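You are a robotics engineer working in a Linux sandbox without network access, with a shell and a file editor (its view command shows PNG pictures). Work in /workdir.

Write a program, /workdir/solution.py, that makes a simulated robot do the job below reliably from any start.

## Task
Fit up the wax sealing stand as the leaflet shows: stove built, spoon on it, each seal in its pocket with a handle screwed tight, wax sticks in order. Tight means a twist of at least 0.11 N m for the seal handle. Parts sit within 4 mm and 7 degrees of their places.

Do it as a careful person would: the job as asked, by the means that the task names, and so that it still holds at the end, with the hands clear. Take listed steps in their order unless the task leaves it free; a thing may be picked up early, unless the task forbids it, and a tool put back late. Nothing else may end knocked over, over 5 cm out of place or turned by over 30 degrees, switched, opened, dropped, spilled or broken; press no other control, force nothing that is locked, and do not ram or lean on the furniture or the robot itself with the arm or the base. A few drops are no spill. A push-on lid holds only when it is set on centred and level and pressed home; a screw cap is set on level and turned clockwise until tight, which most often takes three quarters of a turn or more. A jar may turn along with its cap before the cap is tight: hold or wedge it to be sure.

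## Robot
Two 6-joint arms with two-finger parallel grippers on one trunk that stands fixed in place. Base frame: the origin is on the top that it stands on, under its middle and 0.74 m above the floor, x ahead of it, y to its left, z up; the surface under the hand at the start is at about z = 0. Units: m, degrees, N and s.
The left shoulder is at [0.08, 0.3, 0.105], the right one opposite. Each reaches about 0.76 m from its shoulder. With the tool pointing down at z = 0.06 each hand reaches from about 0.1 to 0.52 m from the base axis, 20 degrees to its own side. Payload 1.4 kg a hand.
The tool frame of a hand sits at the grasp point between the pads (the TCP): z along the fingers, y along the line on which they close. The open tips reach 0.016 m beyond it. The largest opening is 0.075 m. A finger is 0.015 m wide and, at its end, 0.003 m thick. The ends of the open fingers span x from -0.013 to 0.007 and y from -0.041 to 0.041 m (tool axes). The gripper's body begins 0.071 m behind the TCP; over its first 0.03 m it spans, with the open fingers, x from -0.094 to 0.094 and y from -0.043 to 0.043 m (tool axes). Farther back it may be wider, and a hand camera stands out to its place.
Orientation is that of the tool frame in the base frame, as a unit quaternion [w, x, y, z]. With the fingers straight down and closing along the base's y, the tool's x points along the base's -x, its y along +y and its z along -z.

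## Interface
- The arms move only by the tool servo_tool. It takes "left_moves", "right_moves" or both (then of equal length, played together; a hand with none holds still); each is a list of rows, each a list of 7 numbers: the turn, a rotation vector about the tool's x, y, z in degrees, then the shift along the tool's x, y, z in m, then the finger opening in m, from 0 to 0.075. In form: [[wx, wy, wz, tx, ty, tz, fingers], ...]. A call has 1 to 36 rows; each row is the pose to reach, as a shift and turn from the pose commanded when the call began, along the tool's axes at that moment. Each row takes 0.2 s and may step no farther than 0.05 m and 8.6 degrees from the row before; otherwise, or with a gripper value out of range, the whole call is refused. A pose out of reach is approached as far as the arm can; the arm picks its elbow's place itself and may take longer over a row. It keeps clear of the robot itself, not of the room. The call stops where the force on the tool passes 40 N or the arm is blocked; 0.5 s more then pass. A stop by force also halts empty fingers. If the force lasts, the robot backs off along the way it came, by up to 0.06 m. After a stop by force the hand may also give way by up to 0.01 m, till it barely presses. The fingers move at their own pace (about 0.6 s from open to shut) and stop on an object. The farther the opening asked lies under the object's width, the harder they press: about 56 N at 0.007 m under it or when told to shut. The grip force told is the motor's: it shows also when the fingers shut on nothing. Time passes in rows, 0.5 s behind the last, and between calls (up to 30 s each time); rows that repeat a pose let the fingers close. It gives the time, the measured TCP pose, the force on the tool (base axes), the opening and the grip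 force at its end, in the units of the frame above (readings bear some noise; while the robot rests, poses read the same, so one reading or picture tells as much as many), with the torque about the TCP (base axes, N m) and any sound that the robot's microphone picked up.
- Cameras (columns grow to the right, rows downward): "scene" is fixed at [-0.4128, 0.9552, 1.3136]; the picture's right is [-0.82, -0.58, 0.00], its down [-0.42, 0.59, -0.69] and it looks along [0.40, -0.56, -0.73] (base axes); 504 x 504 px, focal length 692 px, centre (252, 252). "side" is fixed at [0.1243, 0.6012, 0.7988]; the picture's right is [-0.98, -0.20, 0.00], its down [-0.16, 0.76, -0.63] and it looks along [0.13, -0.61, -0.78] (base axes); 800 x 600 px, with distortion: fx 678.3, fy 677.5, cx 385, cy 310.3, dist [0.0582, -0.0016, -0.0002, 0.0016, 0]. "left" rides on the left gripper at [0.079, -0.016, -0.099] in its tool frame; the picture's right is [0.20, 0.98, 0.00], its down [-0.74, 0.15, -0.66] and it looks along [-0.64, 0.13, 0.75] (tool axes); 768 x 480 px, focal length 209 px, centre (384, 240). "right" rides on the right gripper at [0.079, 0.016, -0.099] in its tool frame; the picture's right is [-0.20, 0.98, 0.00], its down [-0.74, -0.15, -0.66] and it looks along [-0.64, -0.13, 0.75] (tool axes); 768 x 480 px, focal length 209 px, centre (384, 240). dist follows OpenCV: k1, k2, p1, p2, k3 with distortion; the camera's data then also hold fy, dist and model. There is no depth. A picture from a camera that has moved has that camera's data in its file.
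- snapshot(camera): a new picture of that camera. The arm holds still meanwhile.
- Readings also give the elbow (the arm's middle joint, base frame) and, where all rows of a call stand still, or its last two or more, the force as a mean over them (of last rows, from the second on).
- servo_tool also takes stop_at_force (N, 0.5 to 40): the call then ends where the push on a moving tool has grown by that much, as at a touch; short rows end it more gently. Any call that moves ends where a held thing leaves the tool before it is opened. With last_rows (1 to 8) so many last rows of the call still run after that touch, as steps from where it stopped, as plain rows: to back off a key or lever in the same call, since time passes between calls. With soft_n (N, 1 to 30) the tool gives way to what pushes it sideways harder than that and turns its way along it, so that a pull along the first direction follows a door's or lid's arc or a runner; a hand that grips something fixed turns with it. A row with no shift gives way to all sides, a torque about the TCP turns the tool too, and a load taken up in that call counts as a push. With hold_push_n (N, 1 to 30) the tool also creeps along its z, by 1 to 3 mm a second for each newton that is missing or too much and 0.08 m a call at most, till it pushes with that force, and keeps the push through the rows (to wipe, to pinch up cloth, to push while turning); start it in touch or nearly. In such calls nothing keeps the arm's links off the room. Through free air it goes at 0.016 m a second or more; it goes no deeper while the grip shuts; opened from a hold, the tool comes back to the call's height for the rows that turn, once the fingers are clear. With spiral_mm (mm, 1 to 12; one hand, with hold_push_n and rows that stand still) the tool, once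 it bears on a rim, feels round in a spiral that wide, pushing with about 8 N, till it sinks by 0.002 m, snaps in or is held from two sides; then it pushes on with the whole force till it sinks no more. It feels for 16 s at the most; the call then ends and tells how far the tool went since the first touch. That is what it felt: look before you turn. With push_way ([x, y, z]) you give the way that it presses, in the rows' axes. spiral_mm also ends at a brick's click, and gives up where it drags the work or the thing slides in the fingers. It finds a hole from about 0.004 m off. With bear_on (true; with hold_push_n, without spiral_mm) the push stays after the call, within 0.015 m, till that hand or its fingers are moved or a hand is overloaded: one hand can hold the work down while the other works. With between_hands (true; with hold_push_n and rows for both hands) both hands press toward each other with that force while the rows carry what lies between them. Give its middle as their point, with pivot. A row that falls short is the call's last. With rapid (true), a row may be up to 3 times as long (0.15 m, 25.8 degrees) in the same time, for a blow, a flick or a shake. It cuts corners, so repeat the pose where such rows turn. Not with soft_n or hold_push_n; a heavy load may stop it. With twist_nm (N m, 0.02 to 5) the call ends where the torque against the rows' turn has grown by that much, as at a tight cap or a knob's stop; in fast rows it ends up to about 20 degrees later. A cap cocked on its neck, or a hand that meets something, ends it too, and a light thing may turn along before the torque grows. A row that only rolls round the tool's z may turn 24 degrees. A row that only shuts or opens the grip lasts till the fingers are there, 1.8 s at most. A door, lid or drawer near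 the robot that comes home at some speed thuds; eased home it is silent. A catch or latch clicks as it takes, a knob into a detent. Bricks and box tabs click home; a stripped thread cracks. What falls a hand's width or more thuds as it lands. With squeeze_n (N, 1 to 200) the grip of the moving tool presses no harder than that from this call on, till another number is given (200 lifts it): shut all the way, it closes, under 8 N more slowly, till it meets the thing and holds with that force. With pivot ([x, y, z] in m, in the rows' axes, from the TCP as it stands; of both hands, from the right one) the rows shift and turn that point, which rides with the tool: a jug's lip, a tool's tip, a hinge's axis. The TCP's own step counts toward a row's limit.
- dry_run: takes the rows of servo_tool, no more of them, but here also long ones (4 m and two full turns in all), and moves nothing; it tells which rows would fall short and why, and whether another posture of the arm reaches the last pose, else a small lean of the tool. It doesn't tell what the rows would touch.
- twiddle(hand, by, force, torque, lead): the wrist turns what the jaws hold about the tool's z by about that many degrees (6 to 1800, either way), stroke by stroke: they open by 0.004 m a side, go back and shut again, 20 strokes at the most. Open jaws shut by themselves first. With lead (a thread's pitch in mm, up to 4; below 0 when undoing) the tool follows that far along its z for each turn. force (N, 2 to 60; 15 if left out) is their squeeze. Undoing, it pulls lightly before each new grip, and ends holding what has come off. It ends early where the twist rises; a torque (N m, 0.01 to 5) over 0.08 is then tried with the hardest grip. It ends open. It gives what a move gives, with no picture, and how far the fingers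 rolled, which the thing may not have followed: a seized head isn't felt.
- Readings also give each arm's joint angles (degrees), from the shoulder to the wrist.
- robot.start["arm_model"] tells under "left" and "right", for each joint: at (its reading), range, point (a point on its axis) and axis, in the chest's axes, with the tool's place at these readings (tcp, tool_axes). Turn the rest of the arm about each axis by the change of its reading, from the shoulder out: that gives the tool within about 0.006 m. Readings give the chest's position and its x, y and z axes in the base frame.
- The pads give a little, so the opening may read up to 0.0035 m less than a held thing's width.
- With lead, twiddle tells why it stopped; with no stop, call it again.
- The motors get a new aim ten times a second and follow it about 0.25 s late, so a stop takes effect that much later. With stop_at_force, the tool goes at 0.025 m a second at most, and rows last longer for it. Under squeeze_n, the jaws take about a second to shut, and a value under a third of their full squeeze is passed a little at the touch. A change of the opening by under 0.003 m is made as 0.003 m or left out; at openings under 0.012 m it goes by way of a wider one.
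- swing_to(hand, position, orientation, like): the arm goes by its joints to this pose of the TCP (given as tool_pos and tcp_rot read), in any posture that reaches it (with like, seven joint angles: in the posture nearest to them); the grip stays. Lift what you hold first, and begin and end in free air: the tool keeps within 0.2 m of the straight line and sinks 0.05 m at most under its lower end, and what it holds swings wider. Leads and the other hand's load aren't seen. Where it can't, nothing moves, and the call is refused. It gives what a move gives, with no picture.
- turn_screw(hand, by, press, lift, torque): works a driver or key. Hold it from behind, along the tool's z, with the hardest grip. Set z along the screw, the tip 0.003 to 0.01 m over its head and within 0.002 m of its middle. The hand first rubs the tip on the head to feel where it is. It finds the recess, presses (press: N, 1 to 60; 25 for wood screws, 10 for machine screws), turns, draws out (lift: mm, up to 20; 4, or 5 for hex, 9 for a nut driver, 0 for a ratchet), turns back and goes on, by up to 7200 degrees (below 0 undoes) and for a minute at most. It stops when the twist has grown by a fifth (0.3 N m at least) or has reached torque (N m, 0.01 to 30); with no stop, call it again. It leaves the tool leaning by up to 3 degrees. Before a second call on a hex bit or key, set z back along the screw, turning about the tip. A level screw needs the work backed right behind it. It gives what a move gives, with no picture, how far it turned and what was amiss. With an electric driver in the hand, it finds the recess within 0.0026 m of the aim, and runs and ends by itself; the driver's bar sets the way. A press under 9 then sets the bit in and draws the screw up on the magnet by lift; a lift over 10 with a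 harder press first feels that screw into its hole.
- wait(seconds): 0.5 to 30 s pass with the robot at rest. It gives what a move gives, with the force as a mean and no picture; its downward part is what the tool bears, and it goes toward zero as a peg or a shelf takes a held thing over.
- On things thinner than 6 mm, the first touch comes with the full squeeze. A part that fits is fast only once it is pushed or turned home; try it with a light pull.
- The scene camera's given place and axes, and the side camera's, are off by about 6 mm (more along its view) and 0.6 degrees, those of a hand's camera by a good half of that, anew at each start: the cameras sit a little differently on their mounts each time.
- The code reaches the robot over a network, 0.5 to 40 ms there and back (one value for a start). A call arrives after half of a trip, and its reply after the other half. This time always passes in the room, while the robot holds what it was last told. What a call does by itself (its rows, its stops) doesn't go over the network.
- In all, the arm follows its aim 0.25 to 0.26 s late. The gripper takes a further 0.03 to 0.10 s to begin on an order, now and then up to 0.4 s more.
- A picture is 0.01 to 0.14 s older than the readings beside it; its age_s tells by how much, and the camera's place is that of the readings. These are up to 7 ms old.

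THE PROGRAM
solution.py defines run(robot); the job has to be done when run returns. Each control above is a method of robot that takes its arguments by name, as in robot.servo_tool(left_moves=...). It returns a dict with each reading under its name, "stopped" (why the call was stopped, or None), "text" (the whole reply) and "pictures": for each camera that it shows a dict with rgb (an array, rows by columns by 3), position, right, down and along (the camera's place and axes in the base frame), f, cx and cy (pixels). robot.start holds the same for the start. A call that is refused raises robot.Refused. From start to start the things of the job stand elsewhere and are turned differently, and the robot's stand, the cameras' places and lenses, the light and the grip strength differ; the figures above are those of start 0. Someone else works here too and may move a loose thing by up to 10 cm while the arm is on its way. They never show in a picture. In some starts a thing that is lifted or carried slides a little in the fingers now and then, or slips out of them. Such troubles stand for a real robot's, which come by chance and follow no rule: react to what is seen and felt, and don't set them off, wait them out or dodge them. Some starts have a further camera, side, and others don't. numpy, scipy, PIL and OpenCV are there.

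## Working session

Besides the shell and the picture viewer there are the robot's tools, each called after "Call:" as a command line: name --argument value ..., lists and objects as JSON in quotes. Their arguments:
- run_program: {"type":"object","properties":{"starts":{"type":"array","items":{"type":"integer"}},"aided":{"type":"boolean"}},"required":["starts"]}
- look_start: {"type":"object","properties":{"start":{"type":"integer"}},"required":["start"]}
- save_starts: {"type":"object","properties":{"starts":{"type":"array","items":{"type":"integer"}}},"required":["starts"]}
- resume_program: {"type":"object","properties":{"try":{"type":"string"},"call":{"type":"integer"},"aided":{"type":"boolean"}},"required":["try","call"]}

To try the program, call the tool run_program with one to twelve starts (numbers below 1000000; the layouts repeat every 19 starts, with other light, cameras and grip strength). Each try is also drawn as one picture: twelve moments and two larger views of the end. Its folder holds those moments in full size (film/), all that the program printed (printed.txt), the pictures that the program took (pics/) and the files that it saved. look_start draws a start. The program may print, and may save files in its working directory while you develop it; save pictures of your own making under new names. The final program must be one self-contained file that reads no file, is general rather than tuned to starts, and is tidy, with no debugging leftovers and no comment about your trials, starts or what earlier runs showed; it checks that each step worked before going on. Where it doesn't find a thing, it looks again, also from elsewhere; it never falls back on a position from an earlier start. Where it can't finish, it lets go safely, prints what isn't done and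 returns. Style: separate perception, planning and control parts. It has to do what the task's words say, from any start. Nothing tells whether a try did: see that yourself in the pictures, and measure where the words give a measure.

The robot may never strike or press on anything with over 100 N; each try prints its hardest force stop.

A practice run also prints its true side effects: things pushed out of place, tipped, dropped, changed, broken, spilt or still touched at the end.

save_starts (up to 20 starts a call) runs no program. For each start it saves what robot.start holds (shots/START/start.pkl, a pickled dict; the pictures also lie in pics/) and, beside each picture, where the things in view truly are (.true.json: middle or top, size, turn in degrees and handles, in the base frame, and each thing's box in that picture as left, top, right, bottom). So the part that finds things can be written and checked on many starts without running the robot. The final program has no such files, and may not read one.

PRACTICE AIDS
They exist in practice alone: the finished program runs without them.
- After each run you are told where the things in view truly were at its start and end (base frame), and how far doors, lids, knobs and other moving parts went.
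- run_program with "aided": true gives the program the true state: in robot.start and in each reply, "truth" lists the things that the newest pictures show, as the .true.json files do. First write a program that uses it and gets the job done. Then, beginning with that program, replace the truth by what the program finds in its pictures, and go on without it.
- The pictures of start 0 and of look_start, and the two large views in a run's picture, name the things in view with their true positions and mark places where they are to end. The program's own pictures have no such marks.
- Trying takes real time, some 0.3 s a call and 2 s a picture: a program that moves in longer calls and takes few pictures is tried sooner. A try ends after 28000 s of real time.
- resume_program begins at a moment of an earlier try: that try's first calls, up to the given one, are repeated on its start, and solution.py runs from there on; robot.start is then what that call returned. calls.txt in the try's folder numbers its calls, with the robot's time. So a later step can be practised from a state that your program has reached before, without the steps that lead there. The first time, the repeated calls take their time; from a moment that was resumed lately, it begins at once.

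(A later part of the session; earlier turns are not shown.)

```bash
cd /workdir && cat src/35_scene.py src/37_find.py
```

```text
class Scene:
    """Where everything is believed to be."""

    def __init__(self):
        self.landmarks = Landmarks()
        self.leaflet = leaflet_shape(LEAFLET_WIDTH + 2 * LEAFLET_PLAY), np.eye(4)
        self.robot = frame(np.r_[-STAND_AHEAD, 0])
        self.unseen = [(UNSEEN_SHAPE, np.eye(4))]
        # Parts that are sought together are found in this order, the plainest first.
        self.parts = [Part(kind) for kind in (*STICKS.values(), *[LEG] * 3, *[HANDLE] * 3, SPOON, PLATE, *SEALS.values(), TEA_LIGHT)]

    @property
    def stand(self):
        return level_frame(*self.landmarks.stand)

    def pose(self, part):
        return self.stand @ part.pose if part.seat else part.pose

    def lose(self, part, last):
        part.pose, part.seat, part.last, part.tight = None, None, last, False

    def occupant(self, seat):
        return next((part for part in self.parts if part.seat is seat), None)

    def accept(self, part, seat):
        """Count a loose part as seated if it is where a seat would have it."""
        exact = None if part.pose is None else seat.snapped(part.kind, inv(self.stand) @ part.pose)
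        if exact is not None:
            part.pose, part.seat = exact, seat
        return exact is not None

    def loose(self, without=()):
        """The shapes and poses of the parts that lie or sit somewhere."""
        return [(part.kind.shape, self.pose(part)) for part in self.parts if part.pose is not None and part not in without]

    def bodies(self, without=()):
        return [(BOARD_SHAPE, np.eye(4)), (STAND_SHAPE, self.stand), (ROBOT_SHAPE, self.robot),
                (SURROUNDS_SHAPE, np.eye(4)), self.leaflet] + self.unseen + self.loose(without)

    def ground(self, margin):
        """Points just over the open ground, up to a margin around the board."""
        xs, ys = (np.arange(low - margin, high + margin + 1e-3, 0.04) for low, high in zip(BOARD[2], BOARD[0]))
        points = at_height(np.array(list(itertools.product(xs, ys))), 0)
        points[:, 2] = np.maximum(self.floor(points), BOARD_TOP) + 0.005
        covered = (points[:, 0] > LEAFLET_FOOT[0] - 0.02) & (np.abs(points[:, 1]) < LEAFLET_WIDTH / 2)
        return points[~covered & (ROBOT_SHAPE.distance(carry(inv(self.robot), points)) > 0.01)]

    def floor(self, points):
        """The height of the table, the board or the stand under points."""
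        on_board = ((points[..., :2] < BOARD[0]) & (points[..., :2] > BOARD[2])).all(-1)
        on_stand = (np.abs(carry(inv(self.stand), points)[..., :2]) < STAND[0]).all(-1)
        return np.where(on_stand, STAND_TOP, BOARD_TOP * on_board)

    def dropped(self, kind, poses):
        """Poses raised or lowered till the part touches the floor."""
        corners = carry(poses, kind.shape.corners[::1 + len(kind.shape.corners) // 60])
        return shifted(poses, (self.floor(corners) - corners[..., 2]).max(-1)[..., None] * Z)

    def screens(self, pose, without=()):
        """What may hide something at a pose from the camera."""
        near = [body for body in self.loose(without) if np.linalg.norm(body[1][:3, 3] - pose[:3, 3]) < 0.13]
        return [(FITTINGS_SHAPE, np.eye(4)), (STAND_SHAPE, self.stand)] + near

    def fit(self, kind, pose, pictures, without=(), tries=0):
        """Fit a loose part to pictures: at rest on level ground, unless it fits clearly better when tilted.
        A weak fit is tried again from shaken poses."""
        def attempt(guess, height, tilt):
            covariance = doubt([0.003, 0.003, height], [tilt, tilt, 6], lever=guess[:3, :3] @ kind.middle)
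            return fit_shape(kind.shape, guess, covariance, views, screens)

        def levelled(guess):
            up = guess[:3, :3] @ kind.ups[np.argmax(kind.ups @ guess[2, :3])]
            return self.dropped(kind, turned(guess, unit(np.cross(up, Z)) * angle_between(up, Z), carry(guess, kind.middle)))

        views, screens = [(picture, picture.pose) for picture in pictures], self.screens(pose, without)
        best, draws = attempt(pose, 0.002, 6), np.random.default_rng(0)
        for k in range(tries):
            if best.support > 0.62 or best.support < 0.03 * (k - 3):
                break
            turn = best.pose[:3, :3] @ (draws.normal(size=3) * np.minimum(0.006 / kind.reach, rad(20)))
            guess = shifted(turned(best.pose, turn, carry(best.pose, kind.middle)), draws.normal(size=3) * [0.002, 0.002, 0.001])
            best = max(best, attempt(levelled(guess) if k % 3 == 0 else guess, 0.002, 6), key=lambda fit: fit.support)
        resting = attempt(levelled(best.pose), 0.0005, 0.7)
        return resting if resting.support > best.support - 0.04 else best

    def track(self, part, pictures, tries=8):
        """Bring a part up to date by pictures. It is lost if they belie it, and loose if it has left its seat."""
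        kind, pose, seat = part.kind, self.pose(part), part.seat
        fit = self.fit(kind, pose, sharpest(pictures, kind, pose), [part], tries)
        log('    track', kind.name, fmt(gap(kind.aligned(fit.pose, pose), pose)), fit.count, '%.2f' % fit.support)
        if fit.count < 15:
            return
        if fit.support < 0.3:
            return self.lose(part, pose)
        part.pose, part.seat = kind.aligned(fit.pose, pose), None
        if not (seat and self.accept(part, seat)):
            part.tight = False

    def place_leaflet(self, pictures):
        """Find how far the leaflet stands to the side, by the dark drawing near its foot."""
        shifts = np.arange(-LEAFLET_PLAY, LEAFLET_PLAY, 0.002)
        ys = shifts[:, None, None] + LEAFLET_DRAWING[:, None] + np.outer([1, -1], [-0.006, 0.006])
        rows = LEAFLET_FOOT + np.outer(np.linspace(0.12, 0.24, 6), LEAFLET_TOP - LEAFLET_FOOT)
        points = (rows + np.multiply.outer(ys, Y)[..., None, :]).reshape(-1, 3)
        total, count = np.zeros((2, len(shifts), 2))
        for picture in pictures:
            pixels = picture.project(points)
            shown = picture.within(picture.free, pixels) & ~STAND_SHAPE.crosses(points, picture.pose[:3, 3])
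            column, row = np.clip(pixels.round(), 0, picture.size - 1).astype(int).T
            values = np.where(shown, picture.brightness[row, column], np.nan).reshape(*ys.shape, -1)
            steps = values[:, :, 0] - values[:, :, 1]
            total, count = total + np.nansum(steps, -1), count + np.isfinite(steps).sum(-1)
        contrast = (total / (count + 3)).min(1)
        log('leaflet', shifts[contrast.argmax()], contrast.max(), np.median(contrast))
        if contrast.max() > 0.4:
            self.leaflet = leaflet_shape(LEAFLET_WIDTH + 0.015), frame(shifts[contrast.argmax()] * Y)


class Finder:
    """Finds parts in located pictures: their colours suggest poses, and their edges settle them."""

    # A point that is seen against a backdrop of some tint lies before it only above this height.
    TOPS = np.array([{'walnut': STAND_TOP, 'beech': RACK_TOP, 'hidden': np.inf}.get(name, -np.inf) for name in TINT])

    LIKENESS = np.array([[1 if a == b else 0.4 if {a, b} in AKIN else -0.3 for a in TINT] for b in TINT])

    def __init__(self, scene, pictures):
        self.scene, self.pictures, self.draws = scene, pictures, np.random.default_rng(len(pictures))
        self.grounds = [self.empty_ground(picture) for picture in pictures]
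        self.claim(scene.loose())

    def empty_ground(self, picture):
        """The tint that each pixel would have with no parts about."""
        ground = np.full(picture.hand.shape, TINT['white'], np.uint8)
        ground[picture.patch(at_height(BOARD, BOARD_TOP))] = TINT['board']
        ground[picture.patch(at_height(BOARD_LABEL, BOARD_TOP))] = TINT['white']
        ground[picture.silhouette([(FITTINGS_SHAPE, np.eye(4))]) > 0] = TINT['beech']
        ground[picture.silhouette([(STAND_SHAPE, self.scene.stand)]) > 0] = TINT['walnut']
        hidden = cv2.morphologyEx(ground, cv2.MORPH_GRADIENT, np.ones((3, 3))) | 1 - picture.free
        hidden |= picture.silhouette([(ROBOT_SHAPE, self.scene.robot), self.scene.leaflet])
        hidden[[0, -1]], hidden[:, [0, -1]] = 1, 1
        near = picture.patch(at_height(ring(0.3) + picture.pose[:2, 3], 0)) & picture.patch(at_height(TABLE, 0))
        ground[(hidden > 0) | ~near] = TINT['hidden']
        return ground

    def claim(self, bodies):
        for picture, ground in zip(self.pictures, self.grounds):
            ground[cv2.dilate(picture.silhouette(bodies), np.ones((3, 3))) > 0] = TINT['hidden']

    def votes(self, kind, poses):
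        """For each pose and spot, the sum of the pictures' votes for it, and the number of pictures that see it."""
        points, tints = carry(poses, kind.spots[:, :3]), kind.spots[:, 3].astype(int)
        total, count = np.zeros((2, *points.shape[:2]))
        for picture, ground in zip(self.pictures, self.grounds):
            near = np.linalg.norm(poses[:, :2, 3] - picture.pose[:2, 3], axis=1) < 0.33
            pixels = np.clip(picture.project(points[near]).round(), 0, picture.size - 1).astype(int)
            seen, rim, behind = (image[pixels[..., 1], pixels[..., 0]] for image in (*picture.tints, ground))
            shown = points[near, :, 2] > self.TOPS[behind]
            votes = np.where(seen == behind, -1.0 * (seen != tints), self.LIKENESS[seen, tints])
            total[near] += shown * np.where(tints == TINT['rim'], 2.0 * rim - 1, votes)
            count[near] += shown
        return total, count

    def colour(self, kind, poses):
        """How well the colours bear out poses, from -1 to 1."""
        total, count = self.votes(kind, poses)
        return (total / (count + 0.6)).sum(1) / np.maximum((count > 0).sum(1), 0.7 * len(kind.spots))

    def suggest(self, kind, rest):
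        """Poses at rest that put one of the kind's spots on a pixel of its tint."""
        poses = [np.zeros((0, 4, 4))]
        for (picture, ground), tint in itertools.product(zip(self.pictures, self.grounds), np.unique(kind.spots[:, 3])):
            marked = (picture.tints[0] == tint) & (ground != tint) & (ground != TINT['hidden'])
            _, patches, sizes, _ = cv2.connectedComponentsWithStats(marked.astype(np.uint8))
            pixels = np.argwhere(patches)
            if len(pixels):
                chances = 1 / (sizes[patches[patches > 0], cv2.CC_STAT_AREA] + 400)
                pixels = self.draws.choice(pixels, min(len(pixels), 8000 // len(self.pictures)), p=chances / chances.sum())
                yaws, tilts = self.draws.uniform(0, 2 * np.pi, len(pixels)), self.draws.normal(size=(len(pixels), 3)) ** 3
                drawn = frame(rotation=rot(tilts.clip(-4, 4) * rad([6, 6, 0])) @ spin(Z, yaws)) @ rest
                spot = carry(drawn, self.draws.choice(kind.spots[kind.spots[:, 3] == tint, None, :3], len(pixels)))[:, 0]
                level = np.where(ground[tuple(pixels.T)] == TINT['walnut'], STAND_TOP, BOARD_TOP)
                place = picture.on_level(pixels[:, ::-1], (level + spot[:, 2])[:, None])
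                poses.append(self.scene.dropped(kind, shifted(drawn, place - spot)))
        return np.concatenate(poses)

    def polish(self, kind, poses):
        """Shake poses, keeping for each what the colours like best."""
        for size in (1, 0.7, 0.35) if len(poses) else ():
            steps = size * self.draws.normal(size=(60, len(poses), 6)) * np.r_[0.004, 0.004, 0, rad([9, 9, 12])]
            steps[0], steps[:30, :, 3:5] = 0, 0
            middles = carry(poses, kind.middle)
            tries = frame(middles + steps[..., :3], rot(steps[..., 3:])) @ frame(-middles) @ poses
            tries = self.scene.dropped(kind, tries.reshape(-1, 4, 4))
            scores = (self.colour(kind, tries) - 0.15 * kind.lean(tries)).reshape(steps.shape[:2])
            poses = tries.reshape(-1, len(poses), 4, 4)[scores.argmax(0), np.arange(len(poses))]
        return poses

    def best(self, kind, poses, count, least):
        """The poses that the colours like best, no two of them alike."""
        scores, chosen = self.colour(kind, poses), []
        middles = carry(poses, kind.middle)
        while len(chosen) < count and scores.max(initial=-1) > least:
            chosen.append(scores.argmax())
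            scores[np.linalg.norm(middles - middles[chosen[-1]], axis=1) < 0.012] = -1
        return poses[chosen]

    def sighting(self, kind, pose):
        """Settle a rough pose by the edges; returns how sure that is (0 if it is no such part), and the pose."""
        fit = self.scene.fit(kind, pose, sharpest(self.pictures, kind, pose), tries=12)
        colour = self.colour(kind, fit.pose[None])[0]
        log('     ', kind.name, (carry(fit.pose, kind.middle) * 1e3).round(), fit.pose[2, :3], fit.count, '%.2f %.2f' % (fit.support, colour))
        return fit.support * np.sqrt(colour) if fit.support > 0.33 and colour > 0.25 else 0, fit.pose

    def candidates(self, kind):
        """Rough poses, each with a handicap for being unusual: in the rack or where last seen, then at rest anywhere."""
        lasts = [part.last for part in self.scene.parts if part.kind is kind and part.last is not None]
        stored = self.best(kind, np.reshape([*kind.stores, *lasts], (-1, 4, 4)), 3, 0)
        yield from ((0, pose) for pose in [*stored, *self.polish(kind, stored)])
        for k, rest in enumerate(kind.rests):
            poses = self.suggest(kind, rest)
            for count in (40, 10):
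                poses = self.polish(kind, self.best(kind, poses, count, -0.3))
            yield from ((0.04 * (k + bool(kind.rack)), pose) for pose in self.best(kind, poses, 4, 0.15))

    def likeliest(self, kind):
        """The surest sighting of a part of a kind."""
        best = (0, None)
        for handicap, pose in self.candidates(kind):
            sure, pose = self.sighting(kind, pose)
            best = max(best, (sure - handicap, pose), key=lambda sighting: sighting[0])
            if best[0] > (0.38 if kind.rack else 0.48):
                break
        return best

    def find(self, parts):
        """Give poses to those of some lost parts that the pictures show. Parts that look alike vie for a sighting."""
        for _, group in itertools.groupby(parts, lambda part: part.kind.name.split()[-1]):
            group, sightings = list(group), {}
            while group:
                sightings = {kind: sightings.get(kind) or self.likeliest(kind) for kind in dict.fromkeys(part.kind for part in group)}
                kind, (sure, pose) = max(sightings.items(), key=lambda item: item[1][0])
                if sure <= 0:
                    break
                part = next(part for part in group if part.kind is kind)
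                part.pose, part.last = kind.aligned(pose, frame(rotation=spin(Z, heading(pose[:3, 2]))) @ LYING), None
                group.remove(part)
                self.claim([(kind.shape, pose)])
                sightings = {kind: (sure, other) for kind, (sure, other) in sightings.items()
                             if sure <= 0 or np.linalg.norm((other - pose)[:3, 3]) > 0.03}
```

```bash
cd /workdir && cat src/40_kin.py src/45_plan.py
```

```text
# ======================================================================================================== planning

class Kinematics:
    """One arm's joints as the robot reads them. Joint vectors hold the six moving joints, in radians."""

    MOVING = [0, 1, 3, 4, 5, 6]
    UPRIGHT = rad([0, 0, 90, 90, 90, 0])

    def __init__(self, model, chest):
        self.limits = rad(model['range'])[self.MOVING].T
        self.rest = rad(model['at'])[self.MOVING]
        self.points = np.array(model['point'])[self.MOVING] + chest
        self.axes = unit(np.array(model['axis'])[self.MOVING])
        self.tool = frame(np.add(model['tcp'], chest), Rotation.from_matrix(np.transpose(model['tool_axes'])).as_matrix())
        tool, points, axes = self.forward(self.UPRIGHT)
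        self.base, self.shoulder = points[0, :2], np.array([points[1, 0] - points[0, 0], points[1, 2]])
        self.signs = np.round([axes[0, 2], axes[4, 0], axes[5, 2]])
        forearm = points[3] - points[2]
        self.upper, self.fore = np.linalg.norm(points[2] - points[1]), np.linalg.norm(forearm)
        self.bend = np.arctan2(forearm[2], forearm[0])
        self.limits[0, 2] = max(self.limits[0, 2], self.bend + rad(10))
        self.neck = points[3, 2] - points[4, 2]
        self.wrist = carry(inv(tool), [points[5, 0], points[5, 1], points[4, 2]])
        outward = np.sign(self.base[1]) * rad(15)
        self.parked = self.inverse(tool_pose(np.r_[self.base, 0.2] + 0.23 * spin(Z, outward) @ X, outward, rad(25)))[0]
        self.other = []  # the other arm's capsules
        self.refused = np.zeros((0, 6))

    def forward(self, joints):
        """The tool's pose, and a point on and the direction of each joint's axis."""
        moved, points, axes = np.eye(4), [], []
        for point, axis, angle in zip(self.points, self.axes, (joints - self.rest).T):
            moved = moved @ frame(point, spin(axis, angle)) @ frame(-point)
            points.append(carry(moved, point))
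            axes.append(moved[..., :3, :3] @ axis)
        return moved @ self.tool, np.array(points), np.array(axes)

    def inverse(self, poses):
        """Joint vectors for tool poses (NaN beyond reach), and the frames of the wrist's middle link."""
        wrist = poses[..., :3, :3] @ self.wrist + poses[..., :3, 3]
        azimuth = heading(wrist[..., :2] - self.base)
        local = spin(Z, -azimuth) @ poses[..., :3, :3]
        pitch = np.arctan2(local[..., 0, 2], -local[..., 2, 2])
        lean = np.arcsin(np.clip(local[..., 1, 2], -1, 1))
        roll = heading((spin(X, -lean) @ spin(Y, pitch) @ local)[..., :, 0] * -1)
        out = np.linalg.norm(wrist[..., :2] - self.base, axis=-1) - self.neck * np.sin(pitch) - self.shoulder[0]
        up = wrist[..., 2] + self.neck * np.cos(pitch) - self.shoulder[1]
        shoulder, elbow = self.folded(out, up)
        joints = np.stack([self.signs[0] * azimuth, shoulder, elbow, np.pi - pitch - shoulder - elbow,
                           np.pi / 2 + self.signs[1] * lean, self.signs[2] * roll], -1)
        return joints, frame(wrist, spin(Z, azimuth) @ spin(Y, -pitch))

    def folded(self, out, up):
        """The shoulder and elbow angles that bring the forearm's end so far out and up from the shoulder."""
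        with np.errstate(invalid='ignore'):
            elbow = np.arccos((out ** 2 + up ** 2 - self.upper ** 2 - self.fore ** 2) / (2 * self.upper * self.fore))
        shoulder = np.arctan2(out, up) - np.arctan2(self.fore * np.sin(elbow), self.upper + self.fore * np.cos(elbow))
        return shoulder, elbow + self.bend

    def lifted(self, joints, rise, pull):
        """The posture with the wrist higher and nearer, and with the hand pitched alike as far as it can be."""
        angles = np.array([joints[1], joints[1] + joints[2] - self.bend])
        out, up = np.array([np.sin(angles), np.cos(angles)]) @ [self.upper, self.fore] + [-pull, rise]
        longest = max(0.97 * (self.upper + self.fore), np.hypot(out + pull, up - rise))
        shoulder, elbow = self.folded(min(out, np.sqrt(longest ** 2 - up ** 2)), up)
        wrist = min(joints[1:4].sum() - shoulder - elbow, max(joints[3], self.limits[1, 3] - rad(4)))
        return np.r_[joints[0], shoulder, elbow, wrist, joints[4:]]

    def room(self, joints):
        """How far the joint nearest to a limit is from it; negative out of reach."""
        return np.nan_to_num(np.minimum(joints - self.limits[0], self.limits[1] - joints).min(-1), nan=-1.0)

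    def capsules(self, joints):
        """The arm's links and hand, each as two ends and a radius."""
        tool, points, _ = self.forward(joints)
        hand = carry(tool, [(-0.085, 0, -0.085), (0.088, 0, -0.107), (-0.043, 0, -0.1), (0, 0, 0)])
        return [(*points[1:3], 0.05), (*points[2:4], 0.05), (points[3], hand[2], 0.06), (*hand[:2], 0.08), (*hand[2:], 0.06)]

    def elbow_room(self, joints):
        """How far the arm keeps off its own base and upper arm, the mast and the other arm."""
        tools, points, _ = self.forward(joints)
        posts = [(0 * Z, 0.06 * Z, 0.055), (0 * Z, Z, 0.04)] + self.other
        hand, radii = carry(tools, HAND_BALLS[:, :3]), HAND_BALLS[:, 3]
        own = [(np.r_[self.base, 0], np.r_[self.base, 0.07], 0.062), (points[1, ..., None, :], points[2, ..., None, :], 0.042)]
        rooms = [(off_line(hand, start, end) - radius - radii).min(-1) for start, end, radius in own + posts]
        forearm = np.linspace(points[2], points[3], 5)
        return np.min(rooms + [off_line(forearm, start, end).min(0) - radius - 0.035 for start, end, radius in posts], 0)

    def crowding(self, joints):
        """The cost of coming near the robot's own body, or near postures that the robot has refused."""
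        distances = np.linalg.norm((joints[..., None, :] - self.refused) / rad([8, 8, 4, 8, 8, 20]), axis=-1)
        return 1.5 * np.clip(1 - self.elbow_room(joints) / 0.025, 0, None) ** 2 + 5 * np.exp(-distances ** 2).sum(-1)

    def strain(self, joints):
        """How awkward a posture is: near its limits, crowded, stretched out, or with the wrist bent."""
        near = np.clip(1 - np.minimum(joints - self.limits[0], self.limits[1] - joints) / rad(20), 0, 1)
        pitch = np.pi - joints[..., 1:4].sum(-1)
        return (np.sum(near ** 2, -1) + 0.5 * np.cos(joints[..., 2] / 2) ** 2 + 0.5 * (pitch - rad(15)) ** 2
                + 0.5 * (joints[..., 4] - np.pi / 2) ** 2 + 0.05 * joints[..., 5] ** 2 + self.crowding(joints))

    def loads(self, joints):
        """The torques that the arm's own weight puts on its joints."""
        _, shoulder, elbow, wrist, lean, _ = np.moveaxis(joints, -1, 0)
        hand = 1.4 * np.sin(shoulder + elbow + wrist)
        forearm = hand + 19 * self.fore * np.sin(shoulder + elbow - self.bend)
        upper = forearm + 31 * self.upper * np.sin(shoulder)
        return np.stack([0 * hand, upper, forearm, hand, 0.4 * np.cos(lean), 0 * hand], -1)


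class Calibration:
    """A Kalman filter on how the tool's true pose in the cell follows from an arm's joint readings."""

    BASE, OFFSETS, TOOL, SAG, LOCAL = (slice(i, i + 6) for i in range(0, 30, 6))
    SPREAD = np.r_[0.08, 0.1, 0.005, rad([0.5, 1, 0.5]), rad([1, 1, 1, 1.5, 2, 3]), [0.0015] * 3, rad([0.5] * 3),
                   rad([0, 0.05, 0.1, 0.3, 0.8, 0]), [0.0007] * 3, rad([0.17] * 3)]
    PLAY = rad([0.17, 0.03, 0.03, 0.06, 0.12, 0.11])
    SIGHT = np.diag(np.r_[[0.0002] * 3, rad([0.05] * 3)] ** 2)

    def __init__(self, kinematics, stand):
        self.kinematics = kinematics
        self.state, self.covariance = np.zeros(30), np.diag(self.SPREAD ** 2)
        self.state[:2], self.state[self.SAG][3] = kinematics.base - stand, rad(0.5)

    def ends(self, state):
        """The frames before the first joint and behind the last."""
        base = nudged(np.eye(4), state[self.BASE]) @ frame(np.r_[-self.kinematics.base, 0])
        return base, nudged(np.eye(4), state[self.TOOL])

    def predict(self, joints, slack, state=None):
        state = self.state if state is None else state
        joints = joints + state[self.OFFSETS] + state[self.SAG] * self.kinematics.loads(joints) - self.PLAY * slack
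        base, tool = self.ends(state)
        return nudged(base @ self.kinematics.forward(joints)[0] @ tool, state[self.LOCAL])

    def joints_for(self, poses):
        """The readings at which the tool has these poses, play aside, and the wrist link's frames."""
        base, tool = self.ends(self.state)
        local = self.state[self.LOCAL]
        poses = frame(poses[..., :3, 3] - local[:3], rot(-local[3:]) @ poses[..., :3, :3])
        joints, links = self.kinematics.inverse(inv(base) @ poses @ inv(tool))
        joints = joints - self.state[self.OFFSETS]
        return joints - self.state[self.SAG] * self.kinematics.loads(joints), base @ links

    def travel(self, change):
        """What holds only near the last picture fades as the joints move."""
        fade = np.ones(30)
        fade[self.LOCAL] = np.exp(-np.linalg.norm(change) / rad(40) - 0.05)
        self.state = self.state * fade
        self.covariance = self.covariance * np.outer(fade, fade) + np.diag((1 - fade ** 2) * self.SPREAD ** 2)

    def doubt_base(self, shift):
        """Allow that the board, which carries the cell frame, has been shoved."""
        self.covariance[[0, 1, 5], [0, 1, 5]] += np.square([shift, shift, shift / 0.4])

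    def expect(self, joints, slack, mount):
        """The camera's expected pose, how it depends on the state, and its covariance."""
        camera = self.predict(joints, slack) @ mount
        slopes = np.array([gap(self.predict(joints, slack, self.state + step) @ mount, camera)
                           for step in 1e-5 * np.eye(30)]).T / 1e-5
        return camera, slopes, slopes @ self.covariance @ slopes.T + self.SIGHT

    def learn(self, slopes, covariance, step, information):
        """Take in a picture that moved the camera's expected pose by step, given this information on it."""
        gain = self.covariance @ slopes.T @ np.linalg.inv(covariance)
        left = np.linalg.inv(np.linalg.inv(covariance) + information)
        self.state = self.state + gain @ step
        self.covariance = self.covariance - gain @ (covariance - left) @ gain.T


class Relief:
    """The height of everything over the table, widened by a series of margins."""

    CORNER, SIZE = np.array([-0.6, -0.7]), np.array([1000, 1400])  # a pixel is a millimetre
    MARGINS = np.array([0, 1, 2, 3, 4, 6, 9, 13, 20])

    def __init__(self, bodies):
        pieces = [carry(pose, solid.rings[k:k + 2].reshape(-1, 3)) for shape, pose in bodies
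                  for solid in shape.solids for k in range(len(solid.rings) - 1)]
        heights = np.zeros(self.SIZE, np.float32)
        for piece in sorted(pieces, key=lambda piece: piece[:, 2].max()):
            hull = cv2.convexHull((16000 * (piece[:, :2] - self.CORNER)[:, ::-1]).astype(np.int32))
            cv2.fillConvexPoly(heights, hull, float(piece[:, 2].max()), shift=4)
        layers = []
        for margin in range(self.MARGINS[-1] + 1):
            if margin in self.MARGINS:
                layers.append(heights)
            heights = cv2.dilate(heights, cv2.getStructuringElement((cv2.MORPH_CROSS, cv2.MORPH_RECT)[margin % 2], (3, 3)))
        self.layers = np.stack(layers, -1)

    def clearance(self, points, drop=0.0):
        """How far each set of points, lowered by drop, is sideways from whatever is higher; negative inside things."""
        index = np.clip((1000 * (points[..., :2] - self.CORNER)).round().astype(int), 0, self.SIZE - 1)
        free = self.layers[index[..., 0], index[..., 1]] <= points[..., 2:] - drop
        return 1e-3 * np.r_[-1, self.MARGINS][free.all(-2).sum(-1)]

    def tightness(self, tools, links, openings, drop=0.0, wanted=0.0):
        """How hemmed in the hand is: 0 with room to spare, 1 in touch."""
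        fingers = np.concatenate([on_finger(FINGER, side, 0) + side * np.multiply.outer(openings, Y / 2)[..., None, :]
                                  for side in (-1, 1)], -2)
        fingers = carry(tools, fingers)
        tips = np.tile(FINGER[:, 2] > -0.005, 2)
        groups = [(fingers[:, tips], -0.0005, 0.006), (fingers[:, ~tips], 0.0, 0.009),
                  (carry(tools, HAND), 0.006, 0.02), (carry(links, WRIST), 0.01, 0.02)]
        return np.max([1 - self.clearance(points, low + drop) / max(room, wanted) for points, low, room in groups], 0).clip(0)


def backed(tools, distance):
    """Tool poses drawn back upward, in the plane of the pads."""
    closing = tools[..., :3, 1]
    return shifted(tools, distance * unit(Z - closing * closing[..., 2:]))


def rate(arm, tools, openings, relief, drop=0.0):
    """The cost of each tool pose for an arm; infinite where it is out of reach or too tight."""
    shape, tools = tools.shape[:-2], tools.reshape(-1, 4, 4)
    openings = np.broadcast_to(openings, shape).ravel()
    joints, links = arm.calibration.joints_for(tools)
    costs = np.full(len(tools), np.inf)
    for chunk in np.array_split(np.flatnonzero(arm.kinematics.room(joints) > rad(3)), len(tools) // 500 + 1):
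        tightness = relief.tightness(tools[chunk], links[chunk], openings[chunk], drop)
        strain = arm.kinematics.strain(joints[chunk])
        costs[chunk] = np.where((tightness < 0.7) & (strain < 4), 4 * tightness ** 2 + strain, np.inf)
    return costs.reshape(shape)


def joint_steps(start, end):
    count = int(np.abs((end - start) / rad([4, 4, 4, 6, 6, 7])).max()) + 1
    return np.linspace(start, end, count + 1)[1:]


def plan_route(arm, goal, opening, relief):
    """A path of joint vectors to a goal: up, across and down, high enough to pass over everything."""
    kinematics = arm.kinematics

    def cost(start, end, crossing):
        joints = np.linspace(start, end, 2 * len(joint_steps(start, end)) + 1)
        if kinematics.room(joints).min() < min(0, kinematics.room(arm.joints)):
            return np.inf
        tools = arm.calibration.predict(joints, 0)
        links, total = arm.calibration.joints_for(tools)[1], 0.015 * len(joints) + 0.3 * kinematics.crowding(joints).sum()
        corners = carry(tools @ arm.load.pose, arm.load.part.kind.shape.corners) if arm.load else carry(tools, [0.016 * Z])
        for drop, wanted, weight in [(0.0, 0.006, 20), (0.02, 0.02, 2)][:1 + crossing]:
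            tightness = relief.tightness(tools, links, opening, drop, wanted)
            total += weight * np.sum(np.maximum(tightness, 1 - relief.clearance(corners, drop) / wanted) ** 4)
        far = np.linalg.norm(tools[0, :2, 3] - tools[-1, :2, 3]) > 0.03
        return total + crossing * far * 100 * np.clip(STAND_TOP + 0.01 - corners[..., 2].min(-1), 0, None).sum()

    lifts = [(0, 0)] + [(rise, pull * rise) for rise in (0.025, 0.05, 0.09, 0.14) for pull in (0, 0.6)]
    ups, downs = ([(cost(end, top, False), top) for top in (kinematics.lifted(end, *lift) for lift in lifts)
                   if np.isfinite(top).all()] for end in (arm.joints, goal))
    best, path = np.inf, None
    for (rising, up), (sinking, down) in sorted(itertools.product(ups, downs), key=lambda pair: pair[0][0] + pair[1][0]):
        total = rising + sinking + cost(up, down, True) if rising + sinking < best else np.inf
        if total < best:
            best, path = total, np.vstack([joint_steps(arm.joints, up), joint_steps(up, down), joint_steps(down, goal)])
    if path is None:
        raise Refusal('there is no free way for the arm')
    if best > 8: log('   route cost %.1f' % best)
    return path


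HOVER, FINGER_ROOM = 0.03, 0.006


@dataclass
class Plan:
    cost: float
    arm: 'Arm'
    grasp: np.ndarray   # the tool's pose in the part
    width: float
    target: np.ndarray  # the part's pose at the end


def rate_grasps(arm, tools, widths, relief):
    """The cost of gripping or letting go at tool poses, with the way in from above."""
    above = arm.calibration.joints_for(backed(tools, HOVER))[0]
    usable = (arm.kinematics.room(above) > rad(2)) & (np.abs(tools[..., 2, 1]) < 0.7)
    costs = np.where(usable, 3 * tools[..., 2, 1] ** 2, np.inf)
    costs[usable] += rate(arm, tools[usable], np.broadcast_to(widths, usable.shape)[usable] + 2 * FINGER_ROOM, relief)
    costs[np.isfinite(costs)] += arm.kinematics.strain(above[np.isfinite(costs)])
    return costs


def plan_move(arms, kind, pose, targets, relief):
    """The best arm, grasp and target to take a part from its pose to one of the targets; None if there is none."""
    plans = []
    for arm in arms:
        taking = rate_grasps(arm, pose @ kind.grasps.tools, kind.grasps.widths, relief) + kind.grasps.costs
        grasps, taking = kind.grasps[np.isfinite(taking)], taking[np.isfinite(taking)]
        costs = taking + rate_grasps(arm, targets[:, None] @ grasps.tools, grasps.widths, relief)
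        if np.isfinite(costs).any():
            target, k = np.unravel_index(costs.argmin(), costs.shape)
            plans.append(Plan(costs.min(), arm, grasps.tools[k], grasps.widths[k], targets[target]))
    return min(plans, key=lambda plan: plan.cost, default=None)


def free_places(kind, rests, relief):
    """Poses on free spots of the board, for a part that rests in one of some ways."""
    spots = frame([(x, y, BOARD_TOP) for x in np.arange(-0.18, 0.07, 0.04) for y in np.arange(-0.34, 0.35, 0.04)])
    places = (spots[:, None, None] @ turns(12)[:, None] @ rests).reshape(-1, 4, 4)
    corners = carry(places, kind.shape.corners) * [1, 1, 0]
    on_board = ((corners[..., :2] < BOARD[0]) & (corners[..., :2] > BOARD[2])).all((1, 2))
    return places[on_board & (relief.clearance(corners + 0.012 * Z) >= 0.02)]


def plan_aside(arm, relief):
    """A pose near by at which the held part can be put down, resting as usual if it can."""
    kind, grasp = arm.load.part.kind, inv(arm.load.pose)
    for rest in kind.rests:
        upward = (rest @ kind.symmetry @ grasp)[:, 2]
        places = free_places(kind, rest @ kind.symmetry[[np.argmin(np.abs(upward[:, 1]) + upward[:, 2])]], relief)
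        costs = rate_grasps(arm, places @ grasp, arm.opening, relief) + 3 * np.linalg.norm((places - arm.held)[:, :2, 3], axis=1)
        if np.isfinite(costs).any():
            return places[costs.argmin()]
    raise Trouble(f'there is no place to put the {kind.name} down')


def plan_staging(arms, kind, pose, targets, relief):
    """A move to a free spot on the board from which the part can go to a target; None if there is none."""
    spots = free_places(kind, kind.rests[:1], relief)
    onward = np.full(len(spots), np.inf)
    for arm in arms:
        setting = rate_grasps(arm, targets[:, None] @ kind.grasps.tools, kind.grasps.widths, relief).min(0)
        upward = (kind.rests[0] @ kind.grasps.tools)[:, 2, 2] < -0.5
        grasps, setting = kind.grasps[np.isfinite(setting) & upward], setting[np.isfinite(setting) & upward]
        taking = rate_grasps(arm, spots[:, None] @ grasps.tools, grasps.widths, relief)
        onward = np.minimum(onward, (taking + setting + grasps.costs).min(1, initial=np.inf))
    order = np.argsort(onward)[:np.isfinite(onward).sum()]
    for count in (20, 100, 500):
        places = (spots[order[:count], None] @ kind.symmetry).reshape(-1, 4, 4)
        plan = plan_move(arms, kind, pose, places, relief) if len(places) else None
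        if plan:
            return plan
    return None


def plan_lead(arm, seat, target, relief):
    """The direction in which the held part is best slid into its seat."""
    leads = carry(frame(rotation=(arm.scene.stand @ seat.pose)[:3, :3]), spin(Z, rad(seat.leads))[:, :, 0])
    tools = np.array([feeling_pose(target, seat, lead, 0, 0, 1) for lead in leads]) @ inv(arm.load.pose)
    costs = rate(arm, np.stack([tools, shifted(tools, 0.012 * Z)]), arm.opening, relief).sum(0)
    return leads[np.argsort(costs)[:max(1, np.isfinite(costs).sum())]]


def feeling_pose(target, seat, lead, ahead, height, lean):
    """The part's pose at the mouth of its seat: ahead along the lead, at a height, and at a share of its tilt."""
    mouth = target[:3, 3] + (seat.depth + height) * Z + ahead * lead
    return frame(mouth, rot(np.cross(Z, lead) * seat.tilt * lean) @ target[:3, :3])


def camera_stations(arm):
    """Tool poses all over an arm's side of the table."""
    grid = itertools.product(rad(np.arange(-90, 91, 15)), np.arange(0.12, 0.45, 0.06), (0.06, 0.1, 0.15),
                             rad(np.arange(-100, 101, 25)), rad([-15, 0, 15, 30]))
    azimuths, radii, heights, rolls, pitches = np.transpose(list(grid))
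    places = np.c_[arm.calibration.state[:2] + radii[:, None] * spin(Z, azimuths)[:, :2, 0], heights]
    return tool_pose(places, azimuths, pitches) @ frame(rotation=spin(Z, rolls))


def plan_side_views(arm, holder, relief):
    """Tool poses from which an arm sees the part in the holder's hand along the closing line, the best first."""
    tools, middle = camera_stations(arm), carry(holder.held, holder.load.part.kind.middle)
    eyes, pixels = carry(tools, arm.mount[:3, 3]), arm.blank.project(middle[None], tools @ arm.mount)[:, 0]
    balls = HAND_BALLS[HAND_BALLS[:, 3] > 0.01]
    hidden = (off_line(carry(holder.tool, balls[:, :3]), middle, eyes[:, None]) < balls[:, 3] + 0.01).any(1)
    merits = np.abs(unit(eyes - middle) @ holder.tool[:3, 1]) / np.linalg.norm(eyes - middle, axis=1)
    usable = (merits > 1.5) & ~hidden & arm.blank.within(cv2.erode(arm.blank.free, np.ones((91, 91)), borderValue=0), pixels)
    tools, merits = tools[usable], merits[usable] - 0.5 * rate(arm, tools[usable], FULL_OPENING, relief, 0.025)
    merits[~(arm.kinematics.elbow_room(arm.calibration.joints_for(tools)[0]) > 0.02)] = -np.inf
    return tools[np.argsort(-merits)[:np.isfinite(merits).sum()]]


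class Lookouts:
    """The tool poses from which the arms can take pictures, and which of some points each would show."""

    def __init__(self, arms, points, distance, relief):
        self.points, self.distance, columns = points, distance, []
        for arm in arms:
            tools = camera_stations(arm)
            tools = tools[(np.linalg.norm(tools[:, None, :2, 3] - points[:, :2], axis=2) < 0.15).any(1)]
            costs = rate(arm, tools, FULL_OPENING, relief, 0.025)
            tools, costs = tools[np.isfinite(costs)], costs[np.isfinite(costs)]
            columns.append((np.full(len(tools), arm), tools, costs, arm.calibration.joints_for(tools)[0],
                            carry(tools, arm.mount[:3, 3]), arm.blank.shows(points, distance, tools @ arm.mount)))
        self.arms, self.tools, self.costs, self.joints, self.eyes, self.fresh = (np.concatenate(c) for c in zip(*columns))
        self.counts = np.zeros(len(points))

    def note(self, picture):
        """Count what a picture shows; from about the same side it need not be seen again."""
        shown = np.flatnonzero(picture.shows(self.points, self.distance))
        self.counts[shown] += 1
        apart = angle_between(self.eyes[:, None] - self.points[shown], picture.pose[:3, 3] - self.points[shown])
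        self.fresh[:, shown] &= apart > rad(17)

    def next(self, arm, times, least):
        """The arm and pose that show the most of what is not yet seen so many times, for the least effort."""
        gains = self.fresh @ np.clip(times - self.counts, 0, None)
        effort = 1 + self.costs + np.where(self.arms == arm, np.abs(self.joints - arm.joints).max(1), 6)
        if gains.max(initial=0) < least:
            return None
        best = np.argmax(np.where(gains >= least, gains / effort, 0))
        self.fresh[best] = False
        return self.arms[best], self.tools[best]


STROKE_STEPS = 48  # to a full turn


def plan_strokes(arms, axis, relief):
    """The arm and the longest clockwise arc of tool poses around a handle that stands at the pose axis."""
    best = (0, None, None)
    grasps = pinches(raised(0.055), 0.026, 0.008, 0.004, (10, 20, 30, 40))
    for arm, grasp in itertools.product(arms, grasps.tools):
        back = heading(arm.calibration.state[:2] - axis[:2, 3]) - heading(axis[:3, 0])
        tools = axis @ turns(STROKE_STEPS, back)[::-1] @ grasp
        costs = rate(arm, tools, 0.026 + 2 * FINGER_ROOM, relief)
        for first, count in itertools.product(range(STROKE_STEPS), range(5, 22)):
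            arc = np.arange(first, min(first + count, STROKE_STEPS))
            merit = len(arc) - 5 * costs[arc].mean()
            if best[1] is None and np.isfinite(merit) or merit > best[0] and best[1]:
                best = (merit, arm, inv(axis) @ tools[arc])
    return best[1:]
```

```bash
cd /workdir && cat src/60_arm.py src/80_job.py
```

```text
# ========================================================================================================= control

@dataclass
class Load:
    part: Part
    pose: np.ndarray  # in the tool
    opening: float
    doubtful: bool = False  # it may have slid


def between(start, end, step, turn):
    """Poses on the straight way from start to end, the end included."""
    change = gap(end, start)
    count = int(max(np.linalg.norm(change[:3]) / step, np.linalg.norm(change[3:]) / turn)) + 1
    return [nudged(start, change * k / count) for k in range(1, count + 1)]


class Arm:
    """One arm: it moves the tool to true poses in the cell, and calibrates itself with each picture."""

    # The joints are springs toward their aims, with a friction that grows with their load.
    STIFFNESS, FRICTION, LOAD_FRICTION = np.array([80, 80, 80, 10, 10, 10]), [0.35, 0.27, 0.33, 0.05, 0.08, 0.07], 0.165
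    DAMPING = np.array([0, 0, 0, 0.8, 0.8, 0.8])  # in rows: how much longer the wrist takes to follow
    LONGEST_ROW, WIDEST_ROW, MOST_ROWS, CALMING_ROWS = 0.048, rad(8.3), 36, 3

    def __init__(self, robot, side, scene):
        self.robot, self.side, self.scene = robot, side, scene
        start = robot.start
        self.kinematics = Kinematics(start['arm_model'][side], start['chest position'])
        self.calibration = Calibration(self.kinematics, STAND_AHEAD)
        self.joints, self.slack = self.kinematics.rest, np.zeros(6)
        self.read(start)
        self.aim, self.bias, self.fingers = self.joints, np.zeros(6), FULL_OPENING
        axes = np.transpose([start['pictures'][side][key] for key in ('right', 'down', 'along')])
        self.mount = frame([0.0789, 0.016 if side == 'right' else -0.016, -0.0991],
                           rot(rotvec(self.kinematics.tool[:3, :3].T @ axes)))
        self.picture, self.blank, self.load = None, None, None

    # ---- readings

    def read(self, reply):
        turn = Rotation.from_quat(np.roll(reply[self.side + '_tcp_rot'], -1)).as_matrix()
        joints = self.kinematics.inverse(frame(reply[self.side + '_tool_pos'], turn))[0]
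        self.calibration.travel(joints - self.joints)
        self.joints = joints
        self.opening, self.force, self.moment = (np.array(reply[f'{self.side}_{key}'])
                                                 for key in ('opening', 'force', 'moment'))

    @property
    def tool(self):
        return self.calibration.predict(self.joints, self.slack)

    @property
    def held(self):
        """The pose of the part in the hand."""
        return self.tool @ self.load.pose

    # ---- pictures

    def snap(self):
        return Picture(self.robot.snapshot(camera=self.side)['pictures'][self.side], self.mount, self.opening)

    def look(self, picture=None):
        """Take a picture, find where it was taken from, and learn from that."""
        picture = picture or self.snap()
        guess, slopes, covariance = self.calibration.expect(self.joints, self.slack, self.mount)
        bodies = self.scene.loose() + ([(self.load.part.kind.shape, self.held)] if self.load else [])
        found = self.scene.landmarks.locate(picture, guess, covariance, bodies)
        if found:
            self.calibration.learn(slopes, covariance, *found)
        picture.located, picture.pose = bool(found), nudged(guess, found[0]) if found else guess
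        self.picture = picture
        return picture

    def find_stand(self):
        """Tie the arm to the cell by a first picture of the stand."""
        picture = self.blank = self.snap()
        self.mount = picture.mount = fit_mount([picture], self.mount)
        guess, slopes, covariance = self.calibration.expect(self.joints, self.slack, self.mount)
        pose, agreement = Landmarks.search(picture, guess, np.sqrt(np.diag(covariance)))
        if agreement < 0.8:
            return False
        information = np.diag(np.r_[[0.005] * 3, rad([1.2] * 3)] ** -2)
        step = np.linalg.solve(np.linalg.inv(covariance) + information, information @ gap(pose, guess))
        self.calibration.learn(slopes, covariance, step, information)
        return self.look(picture).located

    # ---- motion

    def lag(self, joints, torques=0):
        """How far a moving joint trails its aim."""
        return (self.FRICTION + self.LOAD_FRICTION * np.abs(self.kinematics.loads(joints) - torques)) / self.STIFFNESS

    def path_of(self, tools):
        path = self.calibration.joints_for(tools)[0]
        if self.kinematics.room(path).min() < 0:
            raise Refusal('a pose is out of reach')
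        return path

    def aims_for(self, start, path, torques):
        """Aims that lead the joints along a path and exert torques, in spite of friction, play and damping."""
        aims, at = [], start
        path, torques = (np.concatenate([values, [values[-1]] * self.CALMING_ROWS]) for values in (path, torques))
        speeds = np.gradient(np.vstack([start, path]), axis=0)[1:]
        for joints, speed, torque in zip(path, speeds, torques):
            moving = np.abs(joints - at) > rad(0.08)
            self.slack, at = np.where(moving, np.sign(joints - at), self.slack), np.where(moving, joints, at)
            lead = (self.lag(joints, torque) + self.calibration.PLAY) * self.slack + self.DAMPING * speed
            aims.append(at + lead + torque / self.STIFFNESS + self.bias)
        return aims

    def send(self, aims, **options):
        """Play joint aims as rows; returns the reply of the last call."""
        poses, steps = [self.kinematics.forward(self.aim)[0]], [self.aim]
        for aim in aims:
            count = len(between(poses[-1], self.kinematics.forward(aim)[0], 0.9 * self.LONGEST_ROW, 0.9 * self.WIDEST_ROW))
            for step in np.linspace(steps[-1], aim, count + 1)[1:]:
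                steps.append(step)
                poses.append(self.kinematics.forward(step)[0])
        for first in range(0, len(poses) - 1, self.MOST_ROWS):
            rows = inv(poses[first]) @ np.array(poses[first + 1:first + 1 + self.MOST_ROWS])
            rows = np.c_[deg(rotvec(rows[:, :3, :3])), rows[:, :3, 3], np.full(len(rows), self.fingers)]
            moves, postures = {self.side + '_moves': rows.tolist()}, np.array(steps[first + 1:first + 1 + len(rows)])
            try:
                self.rehearse(moves, postures)
                reply = self.robot.servo_tool(**moves, **options)
            except self.robot.Refused as refusal:
                raise Refusal(str(refusal)) from refusal
            self.read(reply)
            self.aim = postures[-1]
            if reply['stopped'] or 'out of reach' in reply['text']:
                self.aim = self.joints + self.bias + (0 if reply['stopped'] else self.lag(self.joints) * self.slack)
                log('  STOP', reply['stopped'], self.opening, self.force)
                raise Trouble(reply['stopped'] or 'the arm fell short of a pose')
        return reply

    def rehearse(self, moves, postures):
        """Ask the robot beforehand about rows that come near its body or a joint's end."""
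        if self.kinematics.elbow_room(postures).min() < 0.04 or self.kinematics.room(postures).min() < rad(2):
            short = re.search(r'fall short: row (\d+)', self.robot.dry_run(**moves)['text'])
            if short:
                self.kinematics.refused = np.vstack([self.kinematics.refused, postures[int(short[1]) - 1]])
                log('  refused', deg(self.kinematics.refused[-1]), self.kinematics.elbow_room(self.kinematics.refused[-1]))
                raise Refusal('the robot would be in its own way')

    def follow(self, path):
        """Move through free air along joint vectors, easing into the last."""
        start = self.joints - self.calibration.PLAY * self.slack
        before = path[-2] if len(path) > 1 else start
        path = np.vstack([path[:-1], before + np.outer([0.7, 1.0], path[-1] - before)])
        reply = self.send(self.aims_for(start, path, 0 * path))
        surplus = self.aim - self.joints - self.lag(self.joints) * self.slack - self.bias
        self.bias = self.bias + np.where(np.abs(self.joints - start) > rad(0.4), 0.6, 0.3) * surplus.clip(-0.02, 0.02)
        return reply

    def line(self, *poses, step=0.02, turn=rad(5)):
        """Move the tool in straight lines through poses."""
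        way = [self.tool]
        for pose in poses:
            way += between(way[-1], pose, step, turn)
        return self.follow(self.path_of(np.array(way[1:])))

    def travel(self, tool):
        """Move to a tool pose over whatever stands in the way."""
        return self.follow(plan_route(self, self.path_of(tool), self.fingers, Relief(self.scene.bodies())))

    def settle(self, goal, tolerance):
        """Bring the tool to the pose that goal() gives, by eye."""
        for _ in range(3):
            self.line(goal())
            self.look()
            if np.linalg.norm(gap(self.tool, goal())[:3]) < tolerance:
                break

    def press(self, stroke, point):
        """Move in touch. The stroke lists tool poses, each with the force to exert at a point of the tool."""
        poses, forces = (np.array(column) for column in zip(*stroke))
        path = self.path_of(poses)
        tools, points, axes = self.kinematics.forward(path)
        torques = np.sum(np.cross(axes, carry(tools, point) - points) * forces, -1).T
        return self.send(self.aims_for(path[0], path[1:], torques[1:]))

    def grip(self, opening, squeeze=200):
        self.fingers = float(np.clip(opening, 0, FULL_OPENING))
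        return self.send([self.aim], squeeze_n=squeeze)


# ================================================================================================= the job's steps

@dataclass(eq=False)
class Step:
    kind: Kind
    seat: Seat
    needs: tuple = ()  # seats that have to be filled first
    failures: int = 0


class Job:
    MOST_FAILURES = 8

    def __init__(self, robot):
        self.scene = Scene()
        self.worker = Worker(robot, self.scene)
        self.upset = None  # where trouble came up that is not yet cleared
        # In the leaflet's order; of the legs, the far one goes in first.
        self.steps = [Step(TEA_LIGHT, LIGHT_SEAT),
                      *[Step(LEG, seat) for seat in sorted(LEG_SEATS, key=lambda seat: -seat.pose[0, 3])],
                      Step(PLATE, PLATE_SEAT, (LIGHT_SEAT, *LEG_SEATS)),
                      *[Step(SEALS[name], seat) for name, seat in SEAL_SEATS.items()],
                      *[Step(HANDLE, seat, (SEAL_SEATS[name],)) for name, seat in HANDLE_SEATS.items()],
                      Step(SPOON, SPOON_SEAT, (PLATE_SEAT,)),
                      *[Step(STICKS[colour], seat) for colour, seat in STICK_SEATS.items()]]

    def is_done(self, step):
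        part = self.scene.occupant(step.seat)
        return part is not None and (part.tight or not step.seat.thread)

    def next_step(self):
        return next((step for step in self.steps if not self.is_done(step) and step.failures < self.MOST_FAILURES
                     and all(map(self.scene.occupant, step.needs))), None)

    def take_stock(self):
        pictures = self.worker.survey(self.scene.ground(0.05), 0.31, 1, self.worker.get_bearings(), 3)
        self.scene.place_leaflet(pictures)
        Finder(self.scene, pictures).find(self.scene.parts)
        log('stock', [(p.kind.name, p.pose is not None and (carry(p.pose, p.kind.middle) * 1e3).round(), p.pose is not None and true_at(p, self.scene)) for p in self.scene.parts])
        self.worker.seek(self.scene.parts)
        self.scene.unseen = []

    def at_hand(self, kind):
        """The loose parts of a kind; they are sought if none is known."""
        parts = [part for part in self.scene.parts if part.kind is kind and not part.seat]
        if all(part.pose is None for part in parts):
            self.worker.seek(parts)
        if all(part.pose is None for part in parts):
            raise Trouble(f'no {kind.name} is to be found')
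        return [part for part in parts if part.pose is not None]

    def plan(self, kind, seat):
        """The part that goes to a seat most easily, and the plan for it; one is staged first if none can go."""
        arms = self.worker.arms
        for _ in range(3):
            targets = self.scene.stand @ seat.pose @ kind.symmetry
            reliefs = {part: Relief(self.scene.bodies([part])) for part in self.at_hand(kind)}
            for planner in plan_move, plan_staging:
                plans = [(part, planner(arms, kind, part.pose, targets, relief)) for part, relief in reliefs.items()]
                part, plan = min(plans, key=lambda option: option[1].cost if option[1] else np.inf)
                if plan:
                    break
            else:
                break
            if planner is plan_move:
                return part, plan
            log(' staging', part.kind.name, plan.arm.side, plan.target[:3, 3] * 1e3)
            self.worker.pick(part, plan)
            self.worker.set_down(plan.arm, plan.target)
        self.worker.review(reliefs)
        raise Trouble(f'there is no way to take the {kind.name} to its place')

    def fit(self, kind, seat):
        """Bring a loose part of a kind to its seat."""
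        if any(self.scene.accept(part, seat) for part in self.at_hand(kind)):
            return
        part, plan = self.plan(kind, seat)
        log(kind.name, plan.arm.side, '%.2f' % plan.cost, deg(plan.arm.path_of(np.array([part.pose, plan.target]) @ plan.grasp)).round().tolist(), 't', now(self))
        turn = inv(self.scene.stand @ seat.pose) @ plan.target
        self.worker.pick(part, plan)
        self.worker.insert(plan.arm, seat, turn)
        self.worker.let_go(plan.arm)
        if part.pose is not None: log('  seated', fmt(gap(kind.aligned(part.pose, self.scene.stand @ seat.pose @ turn), self.scene.stand @ seat.pose @ turn)), true_at(part, self.scene))
        if not self.scene.accept(part, seat):
            raise Trouble(f'the {kind.name} does not sit in its place')

    def perform(self, step):
        if not self.scene.occupant(step.seat):
            self.fit(step.kind, step.seat)
        if not self.is_done(step):
            self.worker.tighten(self.scene.occupant(step.seat))

    def attempt(self, action, *arguments):
        """Try an action, after clearing up any earlier trouble; returns whether it went through."""
        try:
            if self.upset is not None:
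                self.worker.recover(self.upset)
                self.upset = None
            action(*arguments)
            return True
        except Trouble as trouble:
            print(f'Trouble: {trouble}.')
            log('TROUBLE', trouble, 't', now(self), where())
            self.upset = self.worker.arms[0].tool[:3, 3] if self.upset is None else self.upset
            return False

    def build(self):
        """Go through the steps; then inspect the stand, and do again what is amiss."""
        for _ in range(3):
            while step := self.next_step():
                if not self.attempt(self.perform, step):
                    step.failures += 1
            log('inspect', now(self))
            if self.attempt(self.worker.review, self.scene.parts) and not self.next_step():
                break

    def do(self):
        try:
            self.take_stock()
        except Trouble as trouble:
            print(f'Trouble: {trouble}.')
        else:
            self.build()
        any(self.attempt(self.worker.park, self.worker.arms[0]) for _ in range(3))
        undone = [step.kind.name for step in self.steps if not self.is_done(step)]
        print(f'Not done: {", ".join(undone)}.' if undone else 'The stand is fitted up.')
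        log('END', undone, now(self))


def run(robot):
    Job(robot).do()
```

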